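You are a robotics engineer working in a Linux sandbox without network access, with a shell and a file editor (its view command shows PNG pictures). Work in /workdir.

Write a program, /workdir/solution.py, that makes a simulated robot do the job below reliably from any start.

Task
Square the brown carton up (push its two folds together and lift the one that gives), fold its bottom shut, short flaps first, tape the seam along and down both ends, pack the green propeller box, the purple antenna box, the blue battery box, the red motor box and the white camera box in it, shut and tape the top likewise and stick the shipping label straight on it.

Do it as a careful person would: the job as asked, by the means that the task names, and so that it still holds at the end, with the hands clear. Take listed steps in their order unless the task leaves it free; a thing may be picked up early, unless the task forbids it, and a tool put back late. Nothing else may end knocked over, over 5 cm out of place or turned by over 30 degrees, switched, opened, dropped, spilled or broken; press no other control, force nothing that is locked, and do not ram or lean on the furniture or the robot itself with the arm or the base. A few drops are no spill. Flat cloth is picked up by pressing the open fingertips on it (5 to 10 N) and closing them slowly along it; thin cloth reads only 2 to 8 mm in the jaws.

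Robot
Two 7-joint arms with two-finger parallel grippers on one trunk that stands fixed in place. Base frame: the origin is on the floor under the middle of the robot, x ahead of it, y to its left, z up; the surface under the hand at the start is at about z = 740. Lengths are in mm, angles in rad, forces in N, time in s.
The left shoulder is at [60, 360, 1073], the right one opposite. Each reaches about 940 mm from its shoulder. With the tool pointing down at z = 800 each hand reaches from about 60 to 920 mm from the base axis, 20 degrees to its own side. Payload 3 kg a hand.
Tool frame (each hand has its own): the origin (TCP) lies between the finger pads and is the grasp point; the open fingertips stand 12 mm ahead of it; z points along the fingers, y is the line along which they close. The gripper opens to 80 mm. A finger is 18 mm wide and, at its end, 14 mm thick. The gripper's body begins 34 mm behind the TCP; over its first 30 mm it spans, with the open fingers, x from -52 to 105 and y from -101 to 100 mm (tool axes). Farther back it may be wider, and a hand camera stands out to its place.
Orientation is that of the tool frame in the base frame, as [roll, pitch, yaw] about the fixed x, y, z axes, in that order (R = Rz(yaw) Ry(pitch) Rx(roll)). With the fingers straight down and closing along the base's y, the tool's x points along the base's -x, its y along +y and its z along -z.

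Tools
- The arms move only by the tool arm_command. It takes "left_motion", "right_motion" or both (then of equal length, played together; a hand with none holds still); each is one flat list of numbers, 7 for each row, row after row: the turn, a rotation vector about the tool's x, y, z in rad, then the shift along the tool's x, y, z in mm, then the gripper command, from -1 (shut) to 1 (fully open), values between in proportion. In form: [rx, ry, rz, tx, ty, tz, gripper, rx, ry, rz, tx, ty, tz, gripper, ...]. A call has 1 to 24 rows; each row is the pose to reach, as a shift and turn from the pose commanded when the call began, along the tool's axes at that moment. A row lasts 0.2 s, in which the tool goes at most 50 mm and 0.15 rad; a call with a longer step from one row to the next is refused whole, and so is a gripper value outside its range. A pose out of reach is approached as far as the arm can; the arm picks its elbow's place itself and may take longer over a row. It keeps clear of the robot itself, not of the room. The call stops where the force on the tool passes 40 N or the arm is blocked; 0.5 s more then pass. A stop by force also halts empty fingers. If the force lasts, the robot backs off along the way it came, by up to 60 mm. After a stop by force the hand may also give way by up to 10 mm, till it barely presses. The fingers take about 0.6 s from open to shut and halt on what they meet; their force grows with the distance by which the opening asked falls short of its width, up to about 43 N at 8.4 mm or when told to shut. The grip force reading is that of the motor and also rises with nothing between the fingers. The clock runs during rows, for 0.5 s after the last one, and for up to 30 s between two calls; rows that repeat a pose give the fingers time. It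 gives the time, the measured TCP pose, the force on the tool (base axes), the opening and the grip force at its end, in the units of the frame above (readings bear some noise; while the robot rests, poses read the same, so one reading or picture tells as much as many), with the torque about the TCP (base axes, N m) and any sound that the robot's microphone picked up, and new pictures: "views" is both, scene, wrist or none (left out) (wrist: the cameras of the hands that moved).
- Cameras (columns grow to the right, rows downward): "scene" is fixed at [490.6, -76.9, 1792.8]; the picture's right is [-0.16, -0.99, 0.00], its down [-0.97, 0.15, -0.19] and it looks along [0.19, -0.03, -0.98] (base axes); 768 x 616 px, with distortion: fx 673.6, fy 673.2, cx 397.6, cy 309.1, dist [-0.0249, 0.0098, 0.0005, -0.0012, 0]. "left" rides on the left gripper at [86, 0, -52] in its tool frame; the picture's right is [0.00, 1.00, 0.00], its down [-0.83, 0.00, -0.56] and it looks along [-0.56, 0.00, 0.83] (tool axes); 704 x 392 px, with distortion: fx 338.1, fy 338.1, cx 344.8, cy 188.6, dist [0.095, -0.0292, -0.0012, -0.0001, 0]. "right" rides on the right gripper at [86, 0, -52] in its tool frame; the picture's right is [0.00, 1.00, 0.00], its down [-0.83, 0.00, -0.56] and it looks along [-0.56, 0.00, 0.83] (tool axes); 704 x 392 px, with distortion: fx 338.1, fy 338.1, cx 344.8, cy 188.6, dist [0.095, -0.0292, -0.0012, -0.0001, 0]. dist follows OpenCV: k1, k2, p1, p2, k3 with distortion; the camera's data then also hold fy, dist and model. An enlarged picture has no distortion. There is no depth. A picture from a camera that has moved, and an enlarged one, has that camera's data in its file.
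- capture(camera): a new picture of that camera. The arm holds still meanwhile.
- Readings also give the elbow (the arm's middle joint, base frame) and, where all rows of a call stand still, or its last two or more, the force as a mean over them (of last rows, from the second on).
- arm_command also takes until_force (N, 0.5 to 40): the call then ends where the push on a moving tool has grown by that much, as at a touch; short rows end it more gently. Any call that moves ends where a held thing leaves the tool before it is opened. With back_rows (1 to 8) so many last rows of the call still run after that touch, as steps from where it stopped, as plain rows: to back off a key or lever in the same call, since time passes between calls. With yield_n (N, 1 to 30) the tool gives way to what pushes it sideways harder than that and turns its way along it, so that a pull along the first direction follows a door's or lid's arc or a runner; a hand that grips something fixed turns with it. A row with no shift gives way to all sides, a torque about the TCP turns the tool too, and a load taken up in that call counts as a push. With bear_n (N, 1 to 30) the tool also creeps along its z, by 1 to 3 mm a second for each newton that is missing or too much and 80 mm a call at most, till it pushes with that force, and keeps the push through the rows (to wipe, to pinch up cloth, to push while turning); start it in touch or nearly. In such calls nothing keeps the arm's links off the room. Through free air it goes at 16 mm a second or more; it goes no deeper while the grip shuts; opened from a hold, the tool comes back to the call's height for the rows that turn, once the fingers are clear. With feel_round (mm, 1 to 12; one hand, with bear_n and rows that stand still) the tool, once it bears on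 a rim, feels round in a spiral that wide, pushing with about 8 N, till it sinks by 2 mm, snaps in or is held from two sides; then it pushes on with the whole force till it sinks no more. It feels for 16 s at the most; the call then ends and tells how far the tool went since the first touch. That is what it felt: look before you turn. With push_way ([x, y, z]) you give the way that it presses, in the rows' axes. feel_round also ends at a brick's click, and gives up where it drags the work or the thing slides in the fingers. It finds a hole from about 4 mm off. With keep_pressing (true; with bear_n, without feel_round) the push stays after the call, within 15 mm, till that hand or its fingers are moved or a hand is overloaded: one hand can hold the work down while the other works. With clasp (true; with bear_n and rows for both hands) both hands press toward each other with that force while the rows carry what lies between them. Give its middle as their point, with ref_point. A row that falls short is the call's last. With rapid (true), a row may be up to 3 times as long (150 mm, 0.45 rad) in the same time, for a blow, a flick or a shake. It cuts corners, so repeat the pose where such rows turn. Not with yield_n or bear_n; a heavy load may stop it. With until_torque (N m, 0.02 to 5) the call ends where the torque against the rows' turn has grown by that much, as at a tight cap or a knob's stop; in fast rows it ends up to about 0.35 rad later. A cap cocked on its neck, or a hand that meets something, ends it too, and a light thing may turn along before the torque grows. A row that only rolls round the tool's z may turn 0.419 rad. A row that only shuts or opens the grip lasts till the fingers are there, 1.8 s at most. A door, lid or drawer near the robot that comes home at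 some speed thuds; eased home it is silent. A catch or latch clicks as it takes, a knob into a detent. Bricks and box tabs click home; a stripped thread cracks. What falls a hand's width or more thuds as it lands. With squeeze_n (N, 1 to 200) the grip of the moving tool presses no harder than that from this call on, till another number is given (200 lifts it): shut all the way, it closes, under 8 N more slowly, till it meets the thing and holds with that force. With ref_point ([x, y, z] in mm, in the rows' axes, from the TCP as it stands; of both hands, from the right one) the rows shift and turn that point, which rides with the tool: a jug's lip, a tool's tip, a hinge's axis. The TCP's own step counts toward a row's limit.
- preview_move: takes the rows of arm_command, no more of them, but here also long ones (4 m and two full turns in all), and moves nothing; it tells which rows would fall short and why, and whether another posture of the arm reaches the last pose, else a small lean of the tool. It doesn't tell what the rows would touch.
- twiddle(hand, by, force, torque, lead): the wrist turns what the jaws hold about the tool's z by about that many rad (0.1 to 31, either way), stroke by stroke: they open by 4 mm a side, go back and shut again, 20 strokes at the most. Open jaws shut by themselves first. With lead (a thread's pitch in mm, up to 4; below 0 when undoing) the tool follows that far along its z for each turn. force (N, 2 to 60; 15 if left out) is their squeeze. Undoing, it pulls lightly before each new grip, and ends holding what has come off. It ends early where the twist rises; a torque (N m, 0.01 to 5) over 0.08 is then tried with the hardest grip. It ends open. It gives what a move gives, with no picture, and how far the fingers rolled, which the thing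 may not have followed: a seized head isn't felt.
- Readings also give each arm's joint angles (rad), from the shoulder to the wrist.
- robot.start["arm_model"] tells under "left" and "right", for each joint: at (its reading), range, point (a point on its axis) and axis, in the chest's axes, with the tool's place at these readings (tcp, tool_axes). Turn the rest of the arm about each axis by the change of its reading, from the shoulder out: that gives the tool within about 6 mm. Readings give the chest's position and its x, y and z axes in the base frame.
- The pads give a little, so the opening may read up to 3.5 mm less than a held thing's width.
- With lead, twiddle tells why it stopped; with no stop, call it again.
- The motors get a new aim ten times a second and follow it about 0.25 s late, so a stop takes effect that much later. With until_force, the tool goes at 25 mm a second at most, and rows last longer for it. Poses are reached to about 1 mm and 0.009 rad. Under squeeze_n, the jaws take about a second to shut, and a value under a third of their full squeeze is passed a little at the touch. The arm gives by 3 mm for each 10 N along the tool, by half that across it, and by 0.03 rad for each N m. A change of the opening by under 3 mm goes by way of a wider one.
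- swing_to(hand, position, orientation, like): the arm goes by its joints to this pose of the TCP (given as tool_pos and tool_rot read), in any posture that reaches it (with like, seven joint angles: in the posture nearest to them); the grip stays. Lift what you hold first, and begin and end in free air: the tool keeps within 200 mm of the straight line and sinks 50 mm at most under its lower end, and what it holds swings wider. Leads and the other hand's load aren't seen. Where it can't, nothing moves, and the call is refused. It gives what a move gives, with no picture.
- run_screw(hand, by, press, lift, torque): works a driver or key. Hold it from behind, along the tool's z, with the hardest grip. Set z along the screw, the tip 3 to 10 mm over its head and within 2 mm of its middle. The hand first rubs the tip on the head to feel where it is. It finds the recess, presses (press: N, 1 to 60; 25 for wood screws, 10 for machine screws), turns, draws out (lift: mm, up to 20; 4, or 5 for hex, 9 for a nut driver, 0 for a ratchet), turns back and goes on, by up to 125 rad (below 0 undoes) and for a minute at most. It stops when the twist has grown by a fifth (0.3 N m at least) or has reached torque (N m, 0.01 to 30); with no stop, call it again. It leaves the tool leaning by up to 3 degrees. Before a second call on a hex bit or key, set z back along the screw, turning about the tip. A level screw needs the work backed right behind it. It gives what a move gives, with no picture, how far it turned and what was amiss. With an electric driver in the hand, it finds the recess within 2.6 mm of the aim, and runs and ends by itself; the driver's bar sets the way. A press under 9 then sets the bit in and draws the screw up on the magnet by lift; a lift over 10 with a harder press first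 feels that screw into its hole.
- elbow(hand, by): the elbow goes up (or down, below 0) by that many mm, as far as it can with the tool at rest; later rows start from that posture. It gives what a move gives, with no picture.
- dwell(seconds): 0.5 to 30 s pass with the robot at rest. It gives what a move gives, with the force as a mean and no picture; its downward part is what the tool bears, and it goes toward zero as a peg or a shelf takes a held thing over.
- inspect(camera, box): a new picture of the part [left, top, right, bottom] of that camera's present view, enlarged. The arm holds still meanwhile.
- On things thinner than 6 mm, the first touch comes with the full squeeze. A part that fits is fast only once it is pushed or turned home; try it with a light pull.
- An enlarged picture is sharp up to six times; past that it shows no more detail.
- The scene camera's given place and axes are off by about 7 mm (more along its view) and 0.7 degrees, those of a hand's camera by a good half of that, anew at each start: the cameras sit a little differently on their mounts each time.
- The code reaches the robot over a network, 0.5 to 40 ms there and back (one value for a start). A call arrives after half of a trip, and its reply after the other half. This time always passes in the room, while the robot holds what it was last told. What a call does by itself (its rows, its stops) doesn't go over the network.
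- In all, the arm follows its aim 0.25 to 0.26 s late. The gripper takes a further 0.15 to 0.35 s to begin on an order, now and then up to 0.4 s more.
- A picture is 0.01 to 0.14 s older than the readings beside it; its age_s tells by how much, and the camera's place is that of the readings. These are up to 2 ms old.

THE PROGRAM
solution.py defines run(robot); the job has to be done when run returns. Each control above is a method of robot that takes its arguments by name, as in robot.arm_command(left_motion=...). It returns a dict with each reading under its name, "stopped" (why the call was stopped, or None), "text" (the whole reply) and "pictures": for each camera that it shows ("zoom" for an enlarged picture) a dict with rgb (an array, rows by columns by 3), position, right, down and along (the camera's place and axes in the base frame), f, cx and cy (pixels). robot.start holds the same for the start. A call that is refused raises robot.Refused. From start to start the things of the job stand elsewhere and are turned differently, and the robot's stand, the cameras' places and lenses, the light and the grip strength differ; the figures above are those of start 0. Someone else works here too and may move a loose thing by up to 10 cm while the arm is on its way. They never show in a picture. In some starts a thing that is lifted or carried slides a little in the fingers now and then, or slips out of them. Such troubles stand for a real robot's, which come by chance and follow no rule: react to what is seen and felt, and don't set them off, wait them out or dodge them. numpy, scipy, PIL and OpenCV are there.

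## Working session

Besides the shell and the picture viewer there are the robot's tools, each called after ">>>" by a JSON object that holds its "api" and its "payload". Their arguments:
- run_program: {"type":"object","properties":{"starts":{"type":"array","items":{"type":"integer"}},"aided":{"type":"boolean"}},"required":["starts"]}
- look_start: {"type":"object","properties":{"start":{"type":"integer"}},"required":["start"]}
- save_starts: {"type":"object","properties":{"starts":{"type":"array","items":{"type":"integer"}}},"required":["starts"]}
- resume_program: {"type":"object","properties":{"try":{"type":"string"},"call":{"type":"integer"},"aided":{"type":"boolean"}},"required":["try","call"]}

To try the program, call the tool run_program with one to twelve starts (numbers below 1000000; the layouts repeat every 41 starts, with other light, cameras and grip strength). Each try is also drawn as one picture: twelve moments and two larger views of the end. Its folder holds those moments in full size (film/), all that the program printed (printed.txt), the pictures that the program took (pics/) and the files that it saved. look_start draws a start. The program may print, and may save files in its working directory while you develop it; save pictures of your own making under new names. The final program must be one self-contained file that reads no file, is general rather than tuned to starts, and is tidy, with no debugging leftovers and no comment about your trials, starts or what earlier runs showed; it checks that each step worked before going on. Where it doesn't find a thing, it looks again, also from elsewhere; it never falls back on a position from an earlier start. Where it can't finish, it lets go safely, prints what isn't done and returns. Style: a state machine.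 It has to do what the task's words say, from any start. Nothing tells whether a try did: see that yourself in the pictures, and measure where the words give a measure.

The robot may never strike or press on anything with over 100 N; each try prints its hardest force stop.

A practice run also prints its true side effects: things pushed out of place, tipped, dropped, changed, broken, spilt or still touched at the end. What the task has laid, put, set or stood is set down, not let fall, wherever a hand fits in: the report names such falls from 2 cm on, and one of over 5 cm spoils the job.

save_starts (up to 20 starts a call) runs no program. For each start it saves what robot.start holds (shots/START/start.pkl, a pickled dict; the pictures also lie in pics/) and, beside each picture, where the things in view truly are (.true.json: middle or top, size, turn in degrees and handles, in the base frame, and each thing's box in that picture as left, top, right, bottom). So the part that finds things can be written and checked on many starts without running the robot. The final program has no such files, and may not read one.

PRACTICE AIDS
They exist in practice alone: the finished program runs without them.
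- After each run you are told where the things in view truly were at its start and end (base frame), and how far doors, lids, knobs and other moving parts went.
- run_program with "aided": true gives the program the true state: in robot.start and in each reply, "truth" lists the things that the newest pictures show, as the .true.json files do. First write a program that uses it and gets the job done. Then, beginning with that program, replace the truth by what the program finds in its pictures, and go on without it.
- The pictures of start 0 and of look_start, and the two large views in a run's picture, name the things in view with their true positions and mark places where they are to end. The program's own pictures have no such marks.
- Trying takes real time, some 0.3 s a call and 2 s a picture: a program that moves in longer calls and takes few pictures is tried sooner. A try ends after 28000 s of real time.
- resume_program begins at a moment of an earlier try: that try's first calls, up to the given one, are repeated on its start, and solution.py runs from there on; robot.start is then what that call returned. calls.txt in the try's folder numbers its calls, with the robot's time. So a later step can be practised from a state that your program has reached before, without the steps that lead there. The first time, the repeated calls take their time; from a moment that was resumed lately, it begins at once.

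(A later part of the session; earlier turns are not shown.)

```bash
        lying, spot = self.carton, self.table.spot
        middle = TABLE + CARD / 2 + HALF_SHORT * np.cos(np.radians(lying.skew))
        start = lying.place.moved(0, STAND_OFFSET * np.tan(np.radians(lying.skew)))
        self.carry(clasp_pose, HALF_LONG + CARD / 2, (start, middle + STAND_OFFSET, -45),
                   (spot.moved(STAND_OFFSET), MIDDLE['inverted'] - 1, 45), TABLE + 190)
        self.carton = Carton('inverted', spot.moved(turn=90), skew=-lying.skew)
        return 'assess'

    def fold_shorts(self):
        attitude = self.carton.attitude
        least, rest = {'inverted': (66, 76), 'upright': (44, 52)}[attitude]
        for _ in range(3):
            place = self.carton.place
            self.travel(**{hand: short_flap_path(hand, attitude)[0].within(place) for hand in HANDS})
            self.arms.both(lambda hand: short_flap_path(hand, attitude)[1:2], place)
            self.arms.both(lambda hand: short_flap_path(hand, attitude)[2:], place, step=10)
            self.carton = self.carton._replace(flaps=(rest, rest, *self.carton.flaps[2:]))
            self.locate_carton()
            if min(self.carton.flaps[:2]) > least:
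                break
        return 'turn' if attitude == 'inverted' else 'fold_longs'

    def turn(self):
        """Turn the inverted carton lengthwise by one of its long flaps."""
        here, spot = self.carton.place, self.table.spot
        if here.gap(spot) < 15 and abs(here.yaw - spot.yaw) < 6:
            return 'fold_longs'
        wall = rot(Z, -self.carton.skew) @ [0, -HALF_SHORT, MIDDLE['inverted'] + LONG_HINGE]
        grasp = Pose(wall + rot(X, -self.carton.flaps[2]) @ Z * 63, DOWN, 50)
        self.travel(left=REST['left'], right=grasp.within(here).back(60))
        self.pick_up('right', grasp.within(here), CARD, 200)
        del self.loads['right']
        held = grasp.opened(0)
        self.arms.go('right', *(held.shifted(6 * Z).within(here.toward(spot, share)) for share in np.linspace(0, 1, 19)),
                     held.within(spot), loaded=True)
        self.arms.grip('right', 40)
        self.carton = self.carton._replace(place=spot)
        self.locate_carton()
        return 'turn'

    def fold_longs(self):
        """Bend the long flaps flat; the left hand then holds both down while the right one leaves."""
        arms = self.arms
        if self.visits['fold_longs', self.todo[0]] > 1 or self.todo[0].startswith('tape'):
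            self.locate_carton()
        attitude, place, flaps, _ = self.carton
        paths = {hand: [pose.within(place) for pose in closing_path(hand, attitude, angle)]
                 for hand, angle in zip(HANDS, flaps[:1:-1])}

        def close(*hands):
            self.travel(**{hand: paths[hand][0] for hand in hands})
            arms.move({hand: paths[hand][1:2] for hand in hands})
            arms.move({hand: paths[hand][2:3] for hand in hands}, step=15)
            arms.move({hand: paths[hand][3:] for hand in hands}, step=15, loaded=True)
            if max(np.linalg.norm(arms.force(hand)) for hand in hands) > 18:
                raise Trouble('the long flaps do not go down')

        if attitude == 'upright' and min(flaps[2:]) < -25:
            hold = [fingertip([0, 45, MIDDLE[attitude] + SHORT_HINGE + up], downward(-90, -10), 80).within(place)
                    for up in (110, 62, 1)]
            self.travel(left=hold[0], right=paths['right'][0])
            arms.go('left', hold[1])
            arms.go('left', hold[2], step=12)
            close('right')
            arms.go('left', hold[0].shifted(place.axes @ [0, 100, 30]), loaded=True)
            close('left')
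        else:
            close(*HANDS)
        arms.go('left', *(long_flap_pose('left', attitude, *stage).within(place)
                          for stage in ((70, 45), (45, 45), (20, 45), (0, 45, 15), (0, 130, 60))), loaded=True)
        self.travel(left=straddle_pose(attitude, 0, 30, 110).within(place))
        arms.go('left', straddle_pose(attitude, 0, 8, 60).within(place))
        arms.go('left', straddle_pose(attitude, 0, 8).within(place))
        arms.go('left', *(straddle_pose(attitude, angle).within(place) for angle in range(0, 91, 10)),
                straddle_pose(attitude, 90, 0, -7).within(place), step=8, loaded=True)
        if not 4 < arms.force('left')[2] < 30:
            raise Trouble('the left hand does not hold the flaps down')
        arms.go('right', *(long_flap_pose('right', attitude, *stage).within(place) for stage in ((90, 45, 15), (0, 150, 70))))
        self.carton = self.carton._replace(flaps=(90,) * 4)
        self.finished(f'shut the {FACE[attitude]}')
        return 'take_gun'

    def take_gun(self):
        grasp = Pose(GUN_GRIP + GUN_HEIGHT * Z, DOWN, 60)
        pose = self.reach_for('gun', 'right', grasp.within(self.table.places['gun']), 130 * Z)
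        if pose is None:
            return 'take_gun'
        self.pick_up('right', pose, 22, 200)
        self.arms.go('right', drawn_in('right', pose.shifted(280 * Z).opened(0)), step=30, loaded=True)
        return 'tape'

    def tape(self):
        """Roll the tape up the far end, along the seam and down the near end, and cut it."""
        arms, (attitude, place, _, _) = self.arms, self.carton
        top, lengthwise = top_of(attitude), place.axes[:, 0]

        def roller(x, up, lean, y=0.0):
            return gun_pose(x, top + up, lean, y).within(place)

        def reached():
            pose = arms.pose('right')
            x, _, z = place.local(pose.point + pose.axes @ DOWN @ (ROLLER - GUN_GRIP))
            return x, z - top

        def feel(x, up, lean):
            if not arms.touch('right', roller(x, up, lean), 3):
                raise Trouble('the roller did not meet the carton')
            return reached()

        arms.go('right', roller(80, 60, 0, -200), roller(FAR_WALL + 20, 35, 0), roller(FAR_WALL + 20, -10, 8),
                roller(FAR_WALL + 18, -WALL_TAPE, FAR_LEAN))
        arms.go('right', roller(FAR_WALL + 12, -WALL_TAPE, FAR_LEAN))
        x, up = feel(FAR_WALL - 25, -WALL_TAPE, FAR_LEAN)
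        slip = x - FAR_WALL
        arms.bear('right', [roller(x, up, FAR_LEAN)] * 4 + [roller(x, -6, FAR_LEAN)], -lengthwise, 4.5, step=5)
        arms.go('right', roller(x + 2, 8, FAR_LEAN), roller(x, 22, 10), roller(103 + slip, 24, 2), step=6)
        x, up = feel(103 + slip, -5, 2)
        arms.bear('right', [roller(x, up, 2)] * 4 + [roller(slip - 5, up, 2)], -Z, 8, step=6, keep_pressing=True)

        held = arms.pose('left').opened(None)
        arms.go('left', held.shifted(30 * Z), held.shifted(place.axes @ [-20, 120, 60]),
                *(steady_pose(attitude, *stage).within(place) for stage in ((50, 60), (20,))))
        arms.go('left', steady_pose(attitude, 10).within(place))
        arms.go('left', steady_pose(attitude, -8).within(place), step=5, loaded=True)

        x, up = reached()
        along = [roller(np.interp(share, [0, 1], [x, slip * .6 - 103]), up, np.interp(share, [0, 1], [2, NEAR_LEAN]))
                 for share in np.linspace(0, 1, 8)]
        arms.bear('right', along[:1] * 2 + along, -Z, 6.5, step=8, turn=2.5)
        x, up = reached()
        arms.go('right', roller(x - 8, up + 3, NEAR_LEAN), roller(x - 28, up, NEAR_LEAN),
                roller(x - 28, up - 21, NEAR_LEAN), step=5)
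        x, down = feel(x, up - 21, NEAR_LEAN)
        arms.bear('right', [roller(x, down, NEAR_LEAN)] * 4 + [roller(x, up - 12 - WALL_TAPE, NEAR_LEAN)],
                  lengthwise, 4.5, step=5)
        x, up = reached()
        arms.go('right', roller(x - 1, up, -29), turn=2.3)
        arms.go('right', roller(x - 35, up, -29), step=6, loaded=True)
        arms.go('right', roller(x - 45, 40, -20), roller(-60, 60, 0, -220))
        arms.go('left', *(steady_pose(attitude, *stage).within(place) for stage in ((20,), (100, 100))), loaded=True)
        return 'put_gun'

    def put_gun(self):
        if 'right' in self.loads:
            self.set_down('right')
        return 'check_tape'

    def check_tape(self):
        attitude, place = self.carton[:2]
        top = top_of(attitude)
        views = self.pictures_from(**{hand: gaze(place(70 * SIDE[hand], 0, top - 20),
                                                 downward(place.yaw - 90 * SIDE[hand] - 45, -25), 290) for hand in HANDS})
        self.locate_carton(views)
        covers = []
        for hand, view in zip(HANDS, views):
            seam = np.array([(x * SIDE[hand], 0, top) for x in range(0, 96, 5)], float)
            end = np.array([(108.6 * SIDE[hand], 0, top - down) for down in range(15, 46, 3)], float)
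            covers += [tape_cover(view, self.carton.place, points) for points in (seam, end)]
        if min(covers) < .5 and self.visits['check_tape', self.todo[0]] == 1:
            return 'fold_longs'
        if min(covers) < .5:
            print(f'The tape on the {FACE[attitude]} may have a gap.')
        self.finished(f'tape the {FACE[attitude]}')
        return 'flip' if attitude == 'inverted' else 'peel'

    def flip(self):
        """Turn the carton over, its taped bottom down."""
        self.carry(flip_pose, HALF_SHORT + CARD / 2, (self.carton.place, MIDDLE['inverted'] - FLIP_OFFSET, -180),
                   (self.table.spot, MIDDLE['upright'] + FLIP_OFFSET, 0), TABLE + 185)
        self.carton = Carton('upright', self.table.spot)
        return 'assess'

    def spread(self):
        place = self.carton.place
        self.travel(**{hand: spreading_path(hand)[0].within(place) for hand in HANDS})
        self.arms.both(lambda hand: spreading_path(hand)[1:2], place)
        self.arms.both(lambda hand: spreading_path(hand)[2:3], place)
        self.arms.both(lambda hand: spreading_path(hand)[3:], place, step=15, loaded=True)
        self.carton = self.carton._replace(flaps=SPREAD)
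        self.locate_carton()
        return 'pack' if max(self.carton.flaps[2:]) < -55 else 'spread'

    def pack(self):
        """See what is in the carton, and put the next box in."""
        arms, table = self.arms, self.table
        above = gaze(self.carton.place(z=TABLE + 20), downward(self.carton.place.yaw, 22), 330)
        views = self.pictures_from(left=above, right=self.watch_pose('right', True))
        self.locate_carton(views)
        for name, (length, width, _) in BOXES.items():
            if area_inside(views[0], name, self.carton.place) > .35 * length * width:
                self.finished(f'pack the {name} box')
                table.places.pop(name, None)
        if not table.loose_boxes():
            return 'fold_shorts'
        name = table.loose_boxes()[0]
        while not table.packing_grasp(name, table.places[name], self.carton.place):
            self.rearrange([name], lambda box, place: table.packing_grasp(box, place, self.carton.place))
            return 'pack'
        grasp = table.packing_grasp(name, table.places[name], self.carton.place)
        pose = self.reach_for(name, 'left', grasp, -70 * grasp.axes[:, 2])
        if pose is None:
            return 'pack'
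        width = pose.opening - 24
        self.pick_up('left', pose, width, 25)
        arms.go('left', pose.shifted(60 * Z).opened(None), step=20, loaded=True)
        _, x, y = PACKING[name]
        inside = Pose(np.array([x, y, TABLE + 72]), downward(0 if x > 0 else -180))
        self.travel(left=inside.within(self.carton.place).raised(TABLE + 250))
        self.carton, _ = self.fit_carton([self.eyes.look(hand) for hand in HANDS], self.carton, 0)
        inside = inside.within(self.carton.place)
        arms.go('left', inside.shifted(110 * Z))
        arms.go('left', inside, until_force=4, step=5)
        if arms.pose('left').point[2] > inside.point[2] + 16:
            raise Trouble(f'the {name} box does not go down into the carton')
        del self.loads['left']
        arms.grip('left', width + 5)
        arms.go('left', inside.shifted(170 * Z), step=25, loaded=True)
        return 'pack'

    def peel(self):
        """Pinch the label's free end and draw it off the feeder."""
        arms = self.arms
        self.rest('right')
        pose = label_pinch_pose().within(self.table.places['feeder'])
        pose = self.reach_for('feeder', 'left', pose, 50 * Z - 50 * pose.axes[:, 2])
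        if pose is None:
            return 'peel'
        feeder = self.table.places['feeder']
        arms.go('left', pose.back(45))
        arms.go('left', pose.back(30))
        arms.go('left', pose, step=8, loaded=True)
        arms.go('left', *(pose.shifted(up * Z).opened(0) for up in (0, 3, 6, 9, 10, 10, 10)), squeeze_n=200, loaded=True)
        arms.go('left', *(pose.shifted(feeder.axes @ [x, 0, up]).opened(0) for x, up in ((0, 15), (5, 35), (-5, 70), (-20, 120))),
                step=6, loaded=True)
        left_behind = feeder.all(circle(20, 0, LABEL_HEIGHT, 20))
        if self.eyes.look('left').colour_at('white', left_behind).mean() > .5:
            raise Trouble('the label is still on the feeder')
        return 'stick'

    def stick(self):
        """Lay the label on, far end first; the right hand holds it there while the left one lets go."""
        arms = self.arms
        self.travel(left=label_laying_pose(0, 150).within(self.carton.place), right=self.watch_pose('right', True))
        self.carton, _ = self.fit_carton([self.eyes.look(hand) for hand in HANDS], self.carton, 0)
        place = self.carton.place
        arms.go('left', label_laying_pose(0, 95).within(place))
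        arms.go('left', *(label_laying_pose(*stage).within(place)
                          for stage in ((0, 69), (-10, 58), (-19, 44), (-26, 30), (-30, 21), (-32, 15))), step=5)
        press = fingertip([36, 23, top_of('upright')], sideways('right', 60), 4, -9).within(place)
        arms.go('right', press.shifted(place.axes @ [0, -80, 60]), press.shifted(15 * Z))
        arms.go('right', press.shifted(8 * Z))
        arms.go('right', press.shifted(-4 * Z), step=3, loaded=True)
        arms.go('left', *[label_laying_pose(-32, 17, 10).within(place)] * 4,
                label_laying_pose(-65, 20).within(place), step=3, loaded=True)
        arms.go('left', label_laying_pose(-80, 120).within(place), loaded=True)
        arms.go('right', press.shifted(15 * Z), press.shifted(place.axes @ [0, -150, 100]), loaded=True)
        return 'rub'

    def rub(self):
        """Press the label on all along, and see that it lies straight."""
        top = top_of('upright')
        views = self.locate_carton()
        place = self.carton.place
        label = find_large(label_shape(top), views, place.moved(0, 38), 40, np.arange(-20, 21, 4))
        if label.colour < .3:
            raise Trouble('the label is not on the carton')
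        dabs = [fingertip([x, 0, top], DOWN, 20).within(label.place) for x in (38, 19, 0, -19, -38)]
        self.travel(left=dabs[0].shifted(40 * Z), right=self.watch_pose('right', True))
        for dab in dabs:
            self.arms.go('left', dab.shifted(10 * Z))
            self.arms.go('left', *[dab.shifted(-4 * Z)] * 3, dab.shifted(10 * Z), step=4, loaded=True)
        views = self.locate_carton()
        label = find_near(label_shape(top), views, label.place)
        if sure(label) and abs(wrap(label.place.yaw - self.carton.place.yaw, 180)) < 6:
            self.finished('stick the label')
        return None


def run(robot):
    Job(robot).run()
E
python - <<'E'
p='/workdir/src/60_planning.py'; s=open(p).read()
s=s.replace('''    def hull(self, name):
        shape = self.shapes.get(name) or box_shape(name, self.sizes[name])
        return placed(shape.hull, self.places[name])
''','''    def shape(self, name):
        return self.shapes.get(name) or box_shape(name, self.sizes[name])

    def hull(self, name):
        return placed(self.shape(name).hull, self.places[name])
''').replace("placed(box_shape(name, self.sizes[name]).hull, place), 12)","placed(self.shape(name).hull, place), 12)")
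open(p,'w').write(s)
E
cat > dev/wrap.py <<'E'


# ======== development logging (not part of the final program)
import json as _json, time as _time, hashlib as _hl, traceback as _tb, sys as _sys
from numpy import array
_LOG = open('log.txt', 'w')
def _log(*a): print(*a, file=_LOG, flush=True)
def _r(v, n=1): return np.round(np.array(v, float), n).tolist()
class _Robot:
    def __init__(s, robot):
        s._r, s.start, s.Refused, s.n, s.t, s.truth = robot, robot.start, robot.Refused, FIRST_CALL, 0, {}
    def __getattr__(s, name):
        def call(**kw):
            r = getattr(s._r, name)(**kw); s.n += 1; s.t = r.get('time', s.t)
            f = _sys._getframe(1); st = []
            while f and f.f_code.co_name != 'run':
                st.append('%s:%d' % (f.f_code.co_name, f.f_lineno)); f = f.f_back
            st = [x for x in st[::-1] if not x.startswith(('move:', 'go:', '_', '<', 'wrapped'))]
            t = '%d t%.0f %s %s' % (s.n, s.t, name if name != 'arm_command' else '', '>'.join(st))
            if name == 'capture':
                tr = r.get('truth') or []
                s.truth.update({x['name'].replace('brown carton', 'c'): x for x in tr})
                open('truth.jsonl', 'a').write(_json.dumps([s.n, kw['camera'], tr, s.job_state()]) + '\n')
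                t += ' ' + kw['camera']
            else:
                for h in HANDS:
                    if h + '_motion' in kw or kw.get('hand') == h:
                        t += ' | %s %s F%s o%.1f q%s' % (h[0].upper(), _r(r[h + '_tool_pos']), _r(r[h + '_contact_force']), r[h + '_opening'], _r(r[h + '_joint angles']))
                if r.get('stopped'): t += ' STOP ' + r['stopped'][:110]
                if r.get('sound'): t += ' SOUND ' + str(r['sound'])
            _log(t)
            return r
        return call
    def job_state(s):
        j = s.job
        return {'mounts': {h: [m.tolist() for m in v] for h, v in j.eyes.mounts.items()}, 'wood': {h: v.tolist() for h, v in j.eyes.wood.items()},
                'carton': j.carton and [j.carton.attitude, list(j.carton.place), list(j.carton.flaps), j.carton.skew], 'open': {h: j.arms.opening(h) for h in HANDS}}
def _true_carton(T):
    try:
        v = T['c']; out = 'true c%s y%s t%s ' % (v['centre'], v['yaw'], v.get('tilt'))
        w = [np.array(T[k]['centre']) for k in ('c left wall', 'c right wall') if k in T]
        if len(w) == 2: out += 'mid%s ' % _r((w[0] + w[1]) / 2)
        return out + ' '.join('%s=%g' % (''.join(x[0] for x in n.split()[1:]), v['now']) for n, v in sorted(T.items()) if 'now' in v)
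    except KeyError: return ''
def _wrap(cls, name, after):
    old = getattr(cls, name)
    def wrapped(self, *a, **k):
        t0 = _time.process_time(); r = old(self, *a, **k); after(self, a, r, _time.process_time() - t0); return r
    setattr(cls, name, wrapped)
def _fc(j, a, r, t):
    _log('   FIT', r[0].attitude, _r(r[0].place), _r(r[0].flaps, 0), 'skew %.1f ev %.2f rad %d cpu %.1f' % (r[0].skew, r[1], a[2], t), _true_carton(j.robot.truth))
_wrap(Job, 'fit_carton', _fc)
def _rec(j, a, r, t):
    n = a[0]; tr = [v for k, v in j.robot.truth.items() if k.startswith({'gun': 'red tape', 'feeder': 'shipping', 'red': 'red motor'}.get(n, n))]
    _log('   REC', n, r, _r(j.table.places.get(n, [])), 'cpu %.1f' % t, 'true', tr and (tr[0]['centre'], tr[0]['yaw'] + 90 * (n != 'gun'), tr[0].get('tilt')))
_wrap(Job, 'recognise', _rec)
_wrap(Table, 'rearrangement', lambda j, a, r, t: _log('   MOVE', r.name, r.hand, r.lifted, _r(r.pose.point), _r(r.place), 'cpu %.1f' % t))
_wrap(Table, 'choose_squaring_place', lambda j, a, r, t: _log('   PLAN edge', j.edge, 'spot', _r(j.spot), 'sq', _r(r), {k: _r(v, 0) for k, v in j.places.items()}))
_wrap(Eyes, 'trim', lambda j, a, r, t: _log('   MOUNT', a[0], _r(np.degrees(Rotation.from_matrix(j.mounts[a[0]][0]).as_rotvec()), 2), _r(j.mounts[a[0]][1])))
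_wrap(Eyes, 'mount', lambda j, a, r, t: _log('   MOUNT0', a[0], r, _r(np.degrees(Rotation.from_matrix(j.mounts[a[0]][0]).as_rotvec()), 2), _r(j.mounts[a[0]][1])))
def _wrapf(name, fmt):
    old = globals()[name]
    def wrapped(*a, **k):
        r = old(*a, **k); s = fmt(a, r)
        if s: _log('    ', name, s)
        return r
    globals()[name] = wrapped
_wrapf('sure', lambda a, r: a[0] and '%s e%.2f c%.2f s%.2f' % (_r(a[0].place), a[0].edges, a[0].colour, a[0].seen))
_wrapf('tape_cover', lambda a, r: '%.2f' % r)
_wrapf('area_inside', lambda a, r: r and '%s %d' % (a[1], r))
def _snapshot(j):
    with np.printoptions(threshold=10 ** 9, precision=6, linewidth=10 ** 9):
        return repr({'job': {k: getattr(j, k) for k in ('carton', 'squaring_place', 'route', 'loads', 'clasping', 'todo')}, 'eyes': {'mounts': j.eyes.mounts, 'wood': j.eyes.wood},
                     'table': {k: getattr(j.table, k) for k in ('edge', 'sizes', 'places', 'spot')}, 'arms': {'aim': j.arms.aim}})
class _Stop(BaseException): pass
def _state(name):
    old = getattr(Job, name)
    def wrapped(j):
        if name == STOP_AT[0]:
            STOP_AT[1] -= 1
        open('states.jsonl', 'a').write(_json.dumps([j.robot.n, name, _snapshot(j)]) + '\n')
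        if name == STOP_AT[0] and STOP_AT[1] <= 0: raise _Stop
        _log('STATE', name, 'call', j.robot.n, 't %.0f' % j.robot.t)
        try: return old(j)
        except Exception as e:
            _log('TROUBLE', name, repr(e)); _TR.append(1)
            if len(_TR) > MAX_TROUBLE: print('dev stop:', name, e, 'call', j.robot.n); _log(_tb.format_exc()); raise _Stop
            raise
    setattr(Job, name, wrapped)
_TR = []
for _n in [n for n in vars(Job)][list(vars(Job)).index('survey'):]:
    if callable(vars(Job)[_n]) and not _n.startswith('_'): _state(_n)
def run(robot):
    r = _Robot(robot); j = r.job = Job(r)
    if SAVED:
        d = eval(SAVED[2])
        for k, o in (('job', j), ('eyes', j.eyes), ('table', j.table), ('arms', j.arms)): vars(o).update(d[k])
    try: j.run(*SAVED[1:2])
    except _Stop: pass
    except Exception: _log(_tb.format_exc()); print(_tb.format_exc()[-600:])
    print('end t %.0f calls %d' % (r.t, r.n))
E
cat > dev/build.py <<'E'
"""build.py [final] [stop=state:n] [max=n] [resume=runs/xxx:call]"""
import sys,glob,json
o=dict(a.split('=') if '=' in a else (a,1) for a in sys.argv[1:])
s=''.join(open(f).read()+('\n' if i else '\n') for i,f in enumerate(sorted(glob.glob('/workdir/src/[1-9]*.py'))))
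import re
s=re.sub(r'\n{4,}','\n\n\n',s).rstrip('\n')+'\n'
if 'final' not in o:
    saved=[]; first=0
    if 'resume' in o:
        d,c=o['resume'].split(':'); first=int(c)
        saved=[x for x in map(json.loads,open(f'/workdir/{d}/states.jsonl')) if x[0]==first][0 if 'firststate' in o else -1]
        if 'state' in o: saved[1]=o['state']
    st=o.get('stop','none:1').split(':')
    s+=f"\nSAVED={saved!r}\nFIRST_CALL={first}\nSTOP_AT=[{st[0]!r},{int(st[1]) if len(st)>1 else 1}]\nMAX_TROUBLE={int(o.get('max',99))}\n"+open('/workdir/dev/wrap.py').read()
open('/workdir/solution.py','w').write(s); compile(s,'solution.py','exec'); print(len(s.splitlines()),'lines')
E
python dev/build.py stop=fold_longs max=1; python -m pyflakes solution.py 2>&1 | head; python -c "
import runpy; runpy.run_path('/workdir/solution.py')"; head -5 runs/045_start0/calls.txt; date
```

```text
2131 lines
python3.13: No module named pyflakes
1 3.2 s arm_command
2 3.2 s capture
3 3.3 s capture
4 3.3 s capture
5 5.8 s arm_command
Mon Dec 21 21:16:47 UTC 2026
```

```bash
cd /workdir; wc -l src/*; cat src/10_geometry* src/20_shapes*
```

```text
   139 src/10_geometry.py
   117 src/20_shapes.py
   521 src/30_vision.py
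   287 src/40_paths.py
   150 src/50_arms.py
   189 src/60_planning.py
   620 src/70_job.py
  2023 total
"""Erect a flat carton, tape its bottom, pack five boxes, tape its top and label it.

Lengths are in mm, angles in degrees and forces in N, in the robot's base frame.
The file has five parts: geometry, shapes of the things, vision, arms, and the job's state machine.
"""
import functools
import itertools
import math
from collections import Counter, namedtuple

import cv2
import numpy as np
from scipy.spatial.transform import Rotation

# ---------------------------------------------------------------- geometry

X, Y, Z = np.eye(3)
TABLE = 740.0
HANDS = ('left', 'right')
SIDE = {'left': 1, 'right': -1}


def unit(v):
    v = np.asarray(v, float)
    return v / np.linalg.norm(v, axis=-1, keepdims=True)


def rot(axis, degrees):
    """The matrix of a turn about a unit axis."""
    x, y, z = axis
    c, s = math.cos(math.radians(degrees)), math.sin(math.radians(degrees))
    k = 1 - c
    return np.array([[c + x * x * k, x * y * k - z * s, x * z * k + y * s],
                     [x * y * k + z * s, c + y * y * k, y * z * k - x * s],
                     [x * z * k - y * s, y * z * k + x * s, c + z * z * k]])


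def wrap(angle, period=360):
    return (angle + period / 2) % period - period / 2


def at_height(point, z):
    return np.array([point[0], point[1], z], float)


class Place(namedtuple('Place', 'x y yaw')):
    """A place and heading on the table. Calling it maps local x, y and the height z to the base frame."""

    @property
    def axes(self):
        cos, sin = math.cos(math.radians(self.yaw)), math.sin(math.radians(self.yaw))
        return np.array([[cos, -sin, 0], [sin, cos, 0], [0, 0, 1]])

    @property
    def xy(self):
        return np.array([self.x, self.y])

    def __call__(self, x=0.0, y=0.0, z=0.0):
        return self.all(np.array([x, y, z], float))

    def all(self, points):
        return points @ self.axes.T + [self.x, self.y, 0]

    def local(self, point):
        return (np.asarray(point) - self()) @ self.axes

    def moved(self, x=0.0, y=0.0, turn=0.0):
        return Place(*self(x, y)[:2], self.yaw + turn)

    def toward(self, other, share):
        return Place(*(np.array(self) + (np.array(other) - self) * share))

    def gap(self, other):
        return float(np.linalg.norm(self.xy - other.xy))


class Block:
    """A cuboid, given by its centre, half sizes and axes."""

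    def __init__(self, centre, half, axes=np.eye(3), colour=None):
        self.centre, self.half = np.asarray(centre, float), np.asarray(half, float)
        self.axes, self.colour = axes, colour

    @classmethod
    def spanning(cls, xs, ys, zs, colour=None):
        ends = np.sort(np.array([xs, ys, zs], float))
        return cls(ends.mean(1), (ends[:, 1] - ends[:, 0]) / 2, colour=colour)

    def carried(self, origin, axes):
        return Block(origin + axes @ self.centre, self.half, axes @ self.axes, self.colour)

    def grown(self, by):
        return Block(self.centre, np.maximum(self.half + by, 0.1), self.axes, self.colour)

    def corners(self):
        return self.centre + (CORNERS * self.half) @ self.axes.T

    def edges(self):
        return self.corners()[EDGES]

    def distance(self, points):
        """Signed distance of points from the surface."""
        out = np.abs((points - self.centre) @ self.axes) - self.half
        return np.linalg.norm(np.maximum(out, 0), axis=-1) + np.minimum(out.max(-1), 0)

    def blocks_sight(self, eye, points, reach=1.0):
        """Whether the lines from the eye to the points pass through, within that share of their length."""
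        start, way = (eye - self.centre) @ self.axes, (points - eye) @ self.axes
        way = np.where(np.abs(way) < 1e-9, 1e-9, way)
        a, b = (-self.half - start) / way, (self.half - start) / way
        enter, leave = np.minimum(a, b).max(-1), np.maximum(a, b).min(-1)
        return (enter < leave) & (enter < reach) & (leave > 0)


CORNERS = np.array(list(itertools.product((-1, 1), repeat=3)))
EDGES = np.array([(i, i | bit) for i in range(8) for bit in (1, 2, 4) if not i & bit])


def sample_lines(lines, spacing):
    """Points along line segments, as (segment number, share of its length)."""
    counts = np.round(np.linalg.norm(lines[:, 1] - lines[:, 0], axis=1) / spacing).astype(int)
    which = np.repeat(np.arange(len(lines)), counts)
    share = (np.arange(len(which)) - np.repeat(np.cumsum(counts) - counts, counts) + 0.5) / counts[which]
    return which, share


def points_on(lines, which, share):
    return lines[which, 0] + (lines[which, 1] - lines[which, 0]) * share[:, None]


def outline(corners):
    corners = np.asarray(corners, float)
    return list(zip(corners, np.roll(corners, -1, 0)))


def circle(x, y, z, radius, count=20):
    turn = np.linspace(0, 2 * np.pi, count, endpoint=False)
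    return np.column_stack([x + radius * np.cos(turn), y + radius * np.sin(turn), np.full(count, z)])


# ---------------------------------------------------------------- shapes of the things

CARD = 3.6                      # thickness of the card
HALF_LONG, HALF_SHORT = 106.8, 76.8     # from the carton's middle to the middle of a wall
FLAP = 75.0
LONG_HINGE, SHORT_HINGE = 50.5, 46.9    # from half the walls' height to the flaps' hinges
MIDDLE = {'inverted': TABLE + 126.2, 'upright': TABLE + 52.2}    # half the walls' height
BOXES = {'green': (104, 36, 24), 'purple': (88, 28, 26), 'blue': (72, 38, 32),
         'red': (44, 44, 34), 'white': (40, 40, 32)}
LABEL_HEIGHT = TABLE + 75
GUN_HEIGHT = TABLE + 29


class Shape:
    """What a thing looks like about its place: solid blocks, further edges and spots of known colour."""

    def __init__(self, blocks=(), lines=(), spots=(), hull=None, spacing=8):
        self.blocks, self.spots, self.spacing = list(blocks), list(spots), spacing
        self.lines = np.concatenate([b.edges() for b in blocks] + [np.reshape(lines, (-1, 2, 3))])
        self.hull = self.blocks if hull is None else hull


def box_shape(colour, size):
    length, width, height = size
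    return Shape([Block([0, 0, TABLE + height / 2], [length / 2, width / 2, height / 2], colour=colour)], spacing=4)


def flat_shape():
    """The folded carton: the short panel lies on top at +y, the long one at -y."""
    low, high = TABLE + 7.5, TABLE + 12
    lines = [([-125.5, -180, high], [125.5, -180, high]), ([-122, 180, low], [122, 180, low])]
    for s in (-1, 1):
        lines += [([s * 125.5, -180, high], [s * 125.5, 28, high]), ([s * 122, 32, high - 2], [s * 122, 180, low])]
        lines += [([s * 52, y, high - 1], [s * 122, y, high - 1]) for y in (28, 28, 32, 32)]
    inside = [(x, y, high) for x in (-105, 0, 105) for y in (-160, -60, 80, 160)]
    return Shape(lines=lines, spots=[('brown', np.array(inside, float))],
                 hull=[Block.spanning((-126, 126), (-183, 183), (TABLE, high + 1))])


def carton_shape(attitude, flaps=(0, 0, 0, 0), skew=0.0):
    """The opened carton, its long walls along x when it stands and along y when it lies.

    The upper flaps at -x, +x, -y and +y, the first four blocks, are bent inward by the given angles.
    """
    lean = rot(Z, -skew)
    sides = [(X * s * HALF_LONG, lean @ rot(Z, 90 - 90 * s), 73, SHORT_HINGE) for s in (-1, 1)]
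    sides += [(lean @ Y * s * HALF_SHORT, rot(Z, 90 * s), 105, LONG_HINGE) for s in (-1, 1)]
    below = 0 if attitude == 'upright' else FLAP
    blocks = []
    for (centre, axes, half, hinge), angle in zip(sides, flaps):
        bent = rot(Y, -angle)
        blocks.append(Block(Z * hinge + bent @ Z * FLAP / 2, (CARD / 2, half, FLAP / 2), bent).carried(centre, axes))
    for centre, axes, half, hinge in sides:
        blocks.append(Block(centre - Z * below / 2, (CARD / 2, half + 2, hinge + below / 2), axes))
    if attitude == 'lying':
        middle = TABLE + CARD / 2 + HALF_SHORT * np.cos(np.radians(skew))
        return Shape([b.carried(Z * middle, np.column_stack([Y, Z, X])) for b in blocks], spacing=10)
    return Shape([b.carried(Z * MIDDLE[attitude], np.eye(3)) for b in blocks], spacing=10)


def gun_shape():
    """The tape gun on its side, nose along +x."""
    top = TABLE + 54
    handle = Block.spanning((-152, -25), (-28.6, -6.6), (GUN_HEIGHT - 13, GUN_HEIGHT + 13), 'red')
    lines = outline(circle(36, 8, top, 54)) + outline(circle(36, 8, top, 37)) + outline(circle(142, -51, top, 12, 10))
    spots = [('red', circle(36, 8, top, 27, 12)), ('orange', circle(36, 8, top, 46, 12))]
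    hull = [handle, Block.spanning((-50, 154), (-64, -15), (TABLE, top + 4)),
            Block.spanning((-18, 90), (-15, 62), (TABLE, top + 4))]
    return Shape([handle], lines, spots, hull, spacing=6)


def feeder_shape():
    """The label on its feeder, the free end at -x."""
    body = Block.spanning((-18, 88), (-58, 58), (TABLE, LABEL_HEIGHT - 1.5))
    label = Block.spanning((-50, 50), (-31, 31), (LABEL_HEIGHT - 0.2, LABEL_HEIGHT), 'white')
    beside = [(x, y, LABEL_HEIGHT) for x, y in ((0, 45), (0, -45), (40, 45), (40, -45), (70, 35), (70, 0), (70, -35))]
    return Shape([body, label], spots=[('dark', np.array(beside))], spacing=6,
                 hull=[Block.spanning((-27, 91), (-60, 60), (TABLE, LABEL_HEIGHT)), label])


def label_shape(z):
    return Shape([Block([0, 0, z], [50, 31, .1], colour='white')], spacing=5)


def board_shape():
    """The instruction board, its foot along y at x = 0."""
    axes = rot(Y, 28)
    face = Block(Z * TABLE + axes @ [1, 0, 148], (1, 210, 148), axes, 'white')
    return Shape([face], spacing=12, hull=[face.grown(2), Block.spanning((100, 193), (-210, 210), (TABLE, TABLE + 200))])


def shirts_shape():
    pile = Block.spanning((-122, 122), (-108, 108), (TABLE, TABLE + 62), 'orange')
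    return Shape([pile], spacing=15, hull=[pile.grown(6)])


def pads_shape(opening):
    """Edges of the dark finger pads, in the tool's frame."""
    lines = []
    for s in (-1, 1):
        face, back = s * (opening / 2 + 2), s * (opening / 2 + 9.2)
        lines += [([9.2, back, 9.3], [9.2, back, -4.3]), ([9.2, back - s * .3, -4.3], [-9.2, back - s * .3, -4.3]),
                  ([9.2, face, 10], [9.2, back - s, 10]), ([-9.2, face, -4.3], [-9.2, back, -4.3])]
    return np.array(lines, float)


def finger_blocks(opening):
    """The fingers, a little enlarged, in the tool's frame."""
    blocks = []
    for s in (-1, 1):
        face = opening / 2
        blocks += [Block.spanning((-11, 11), (s * (face - 2), s * (face + 16)), (-8, 13)),
                   Block.spanning((-12, 12), (s * (face + 4), s * (face + 22)), (-14, -2)),
                   Block.spanning((-12, 12), (s * (face + 6), s * (face + 29)), (-36, -9))]
    return blocks
```

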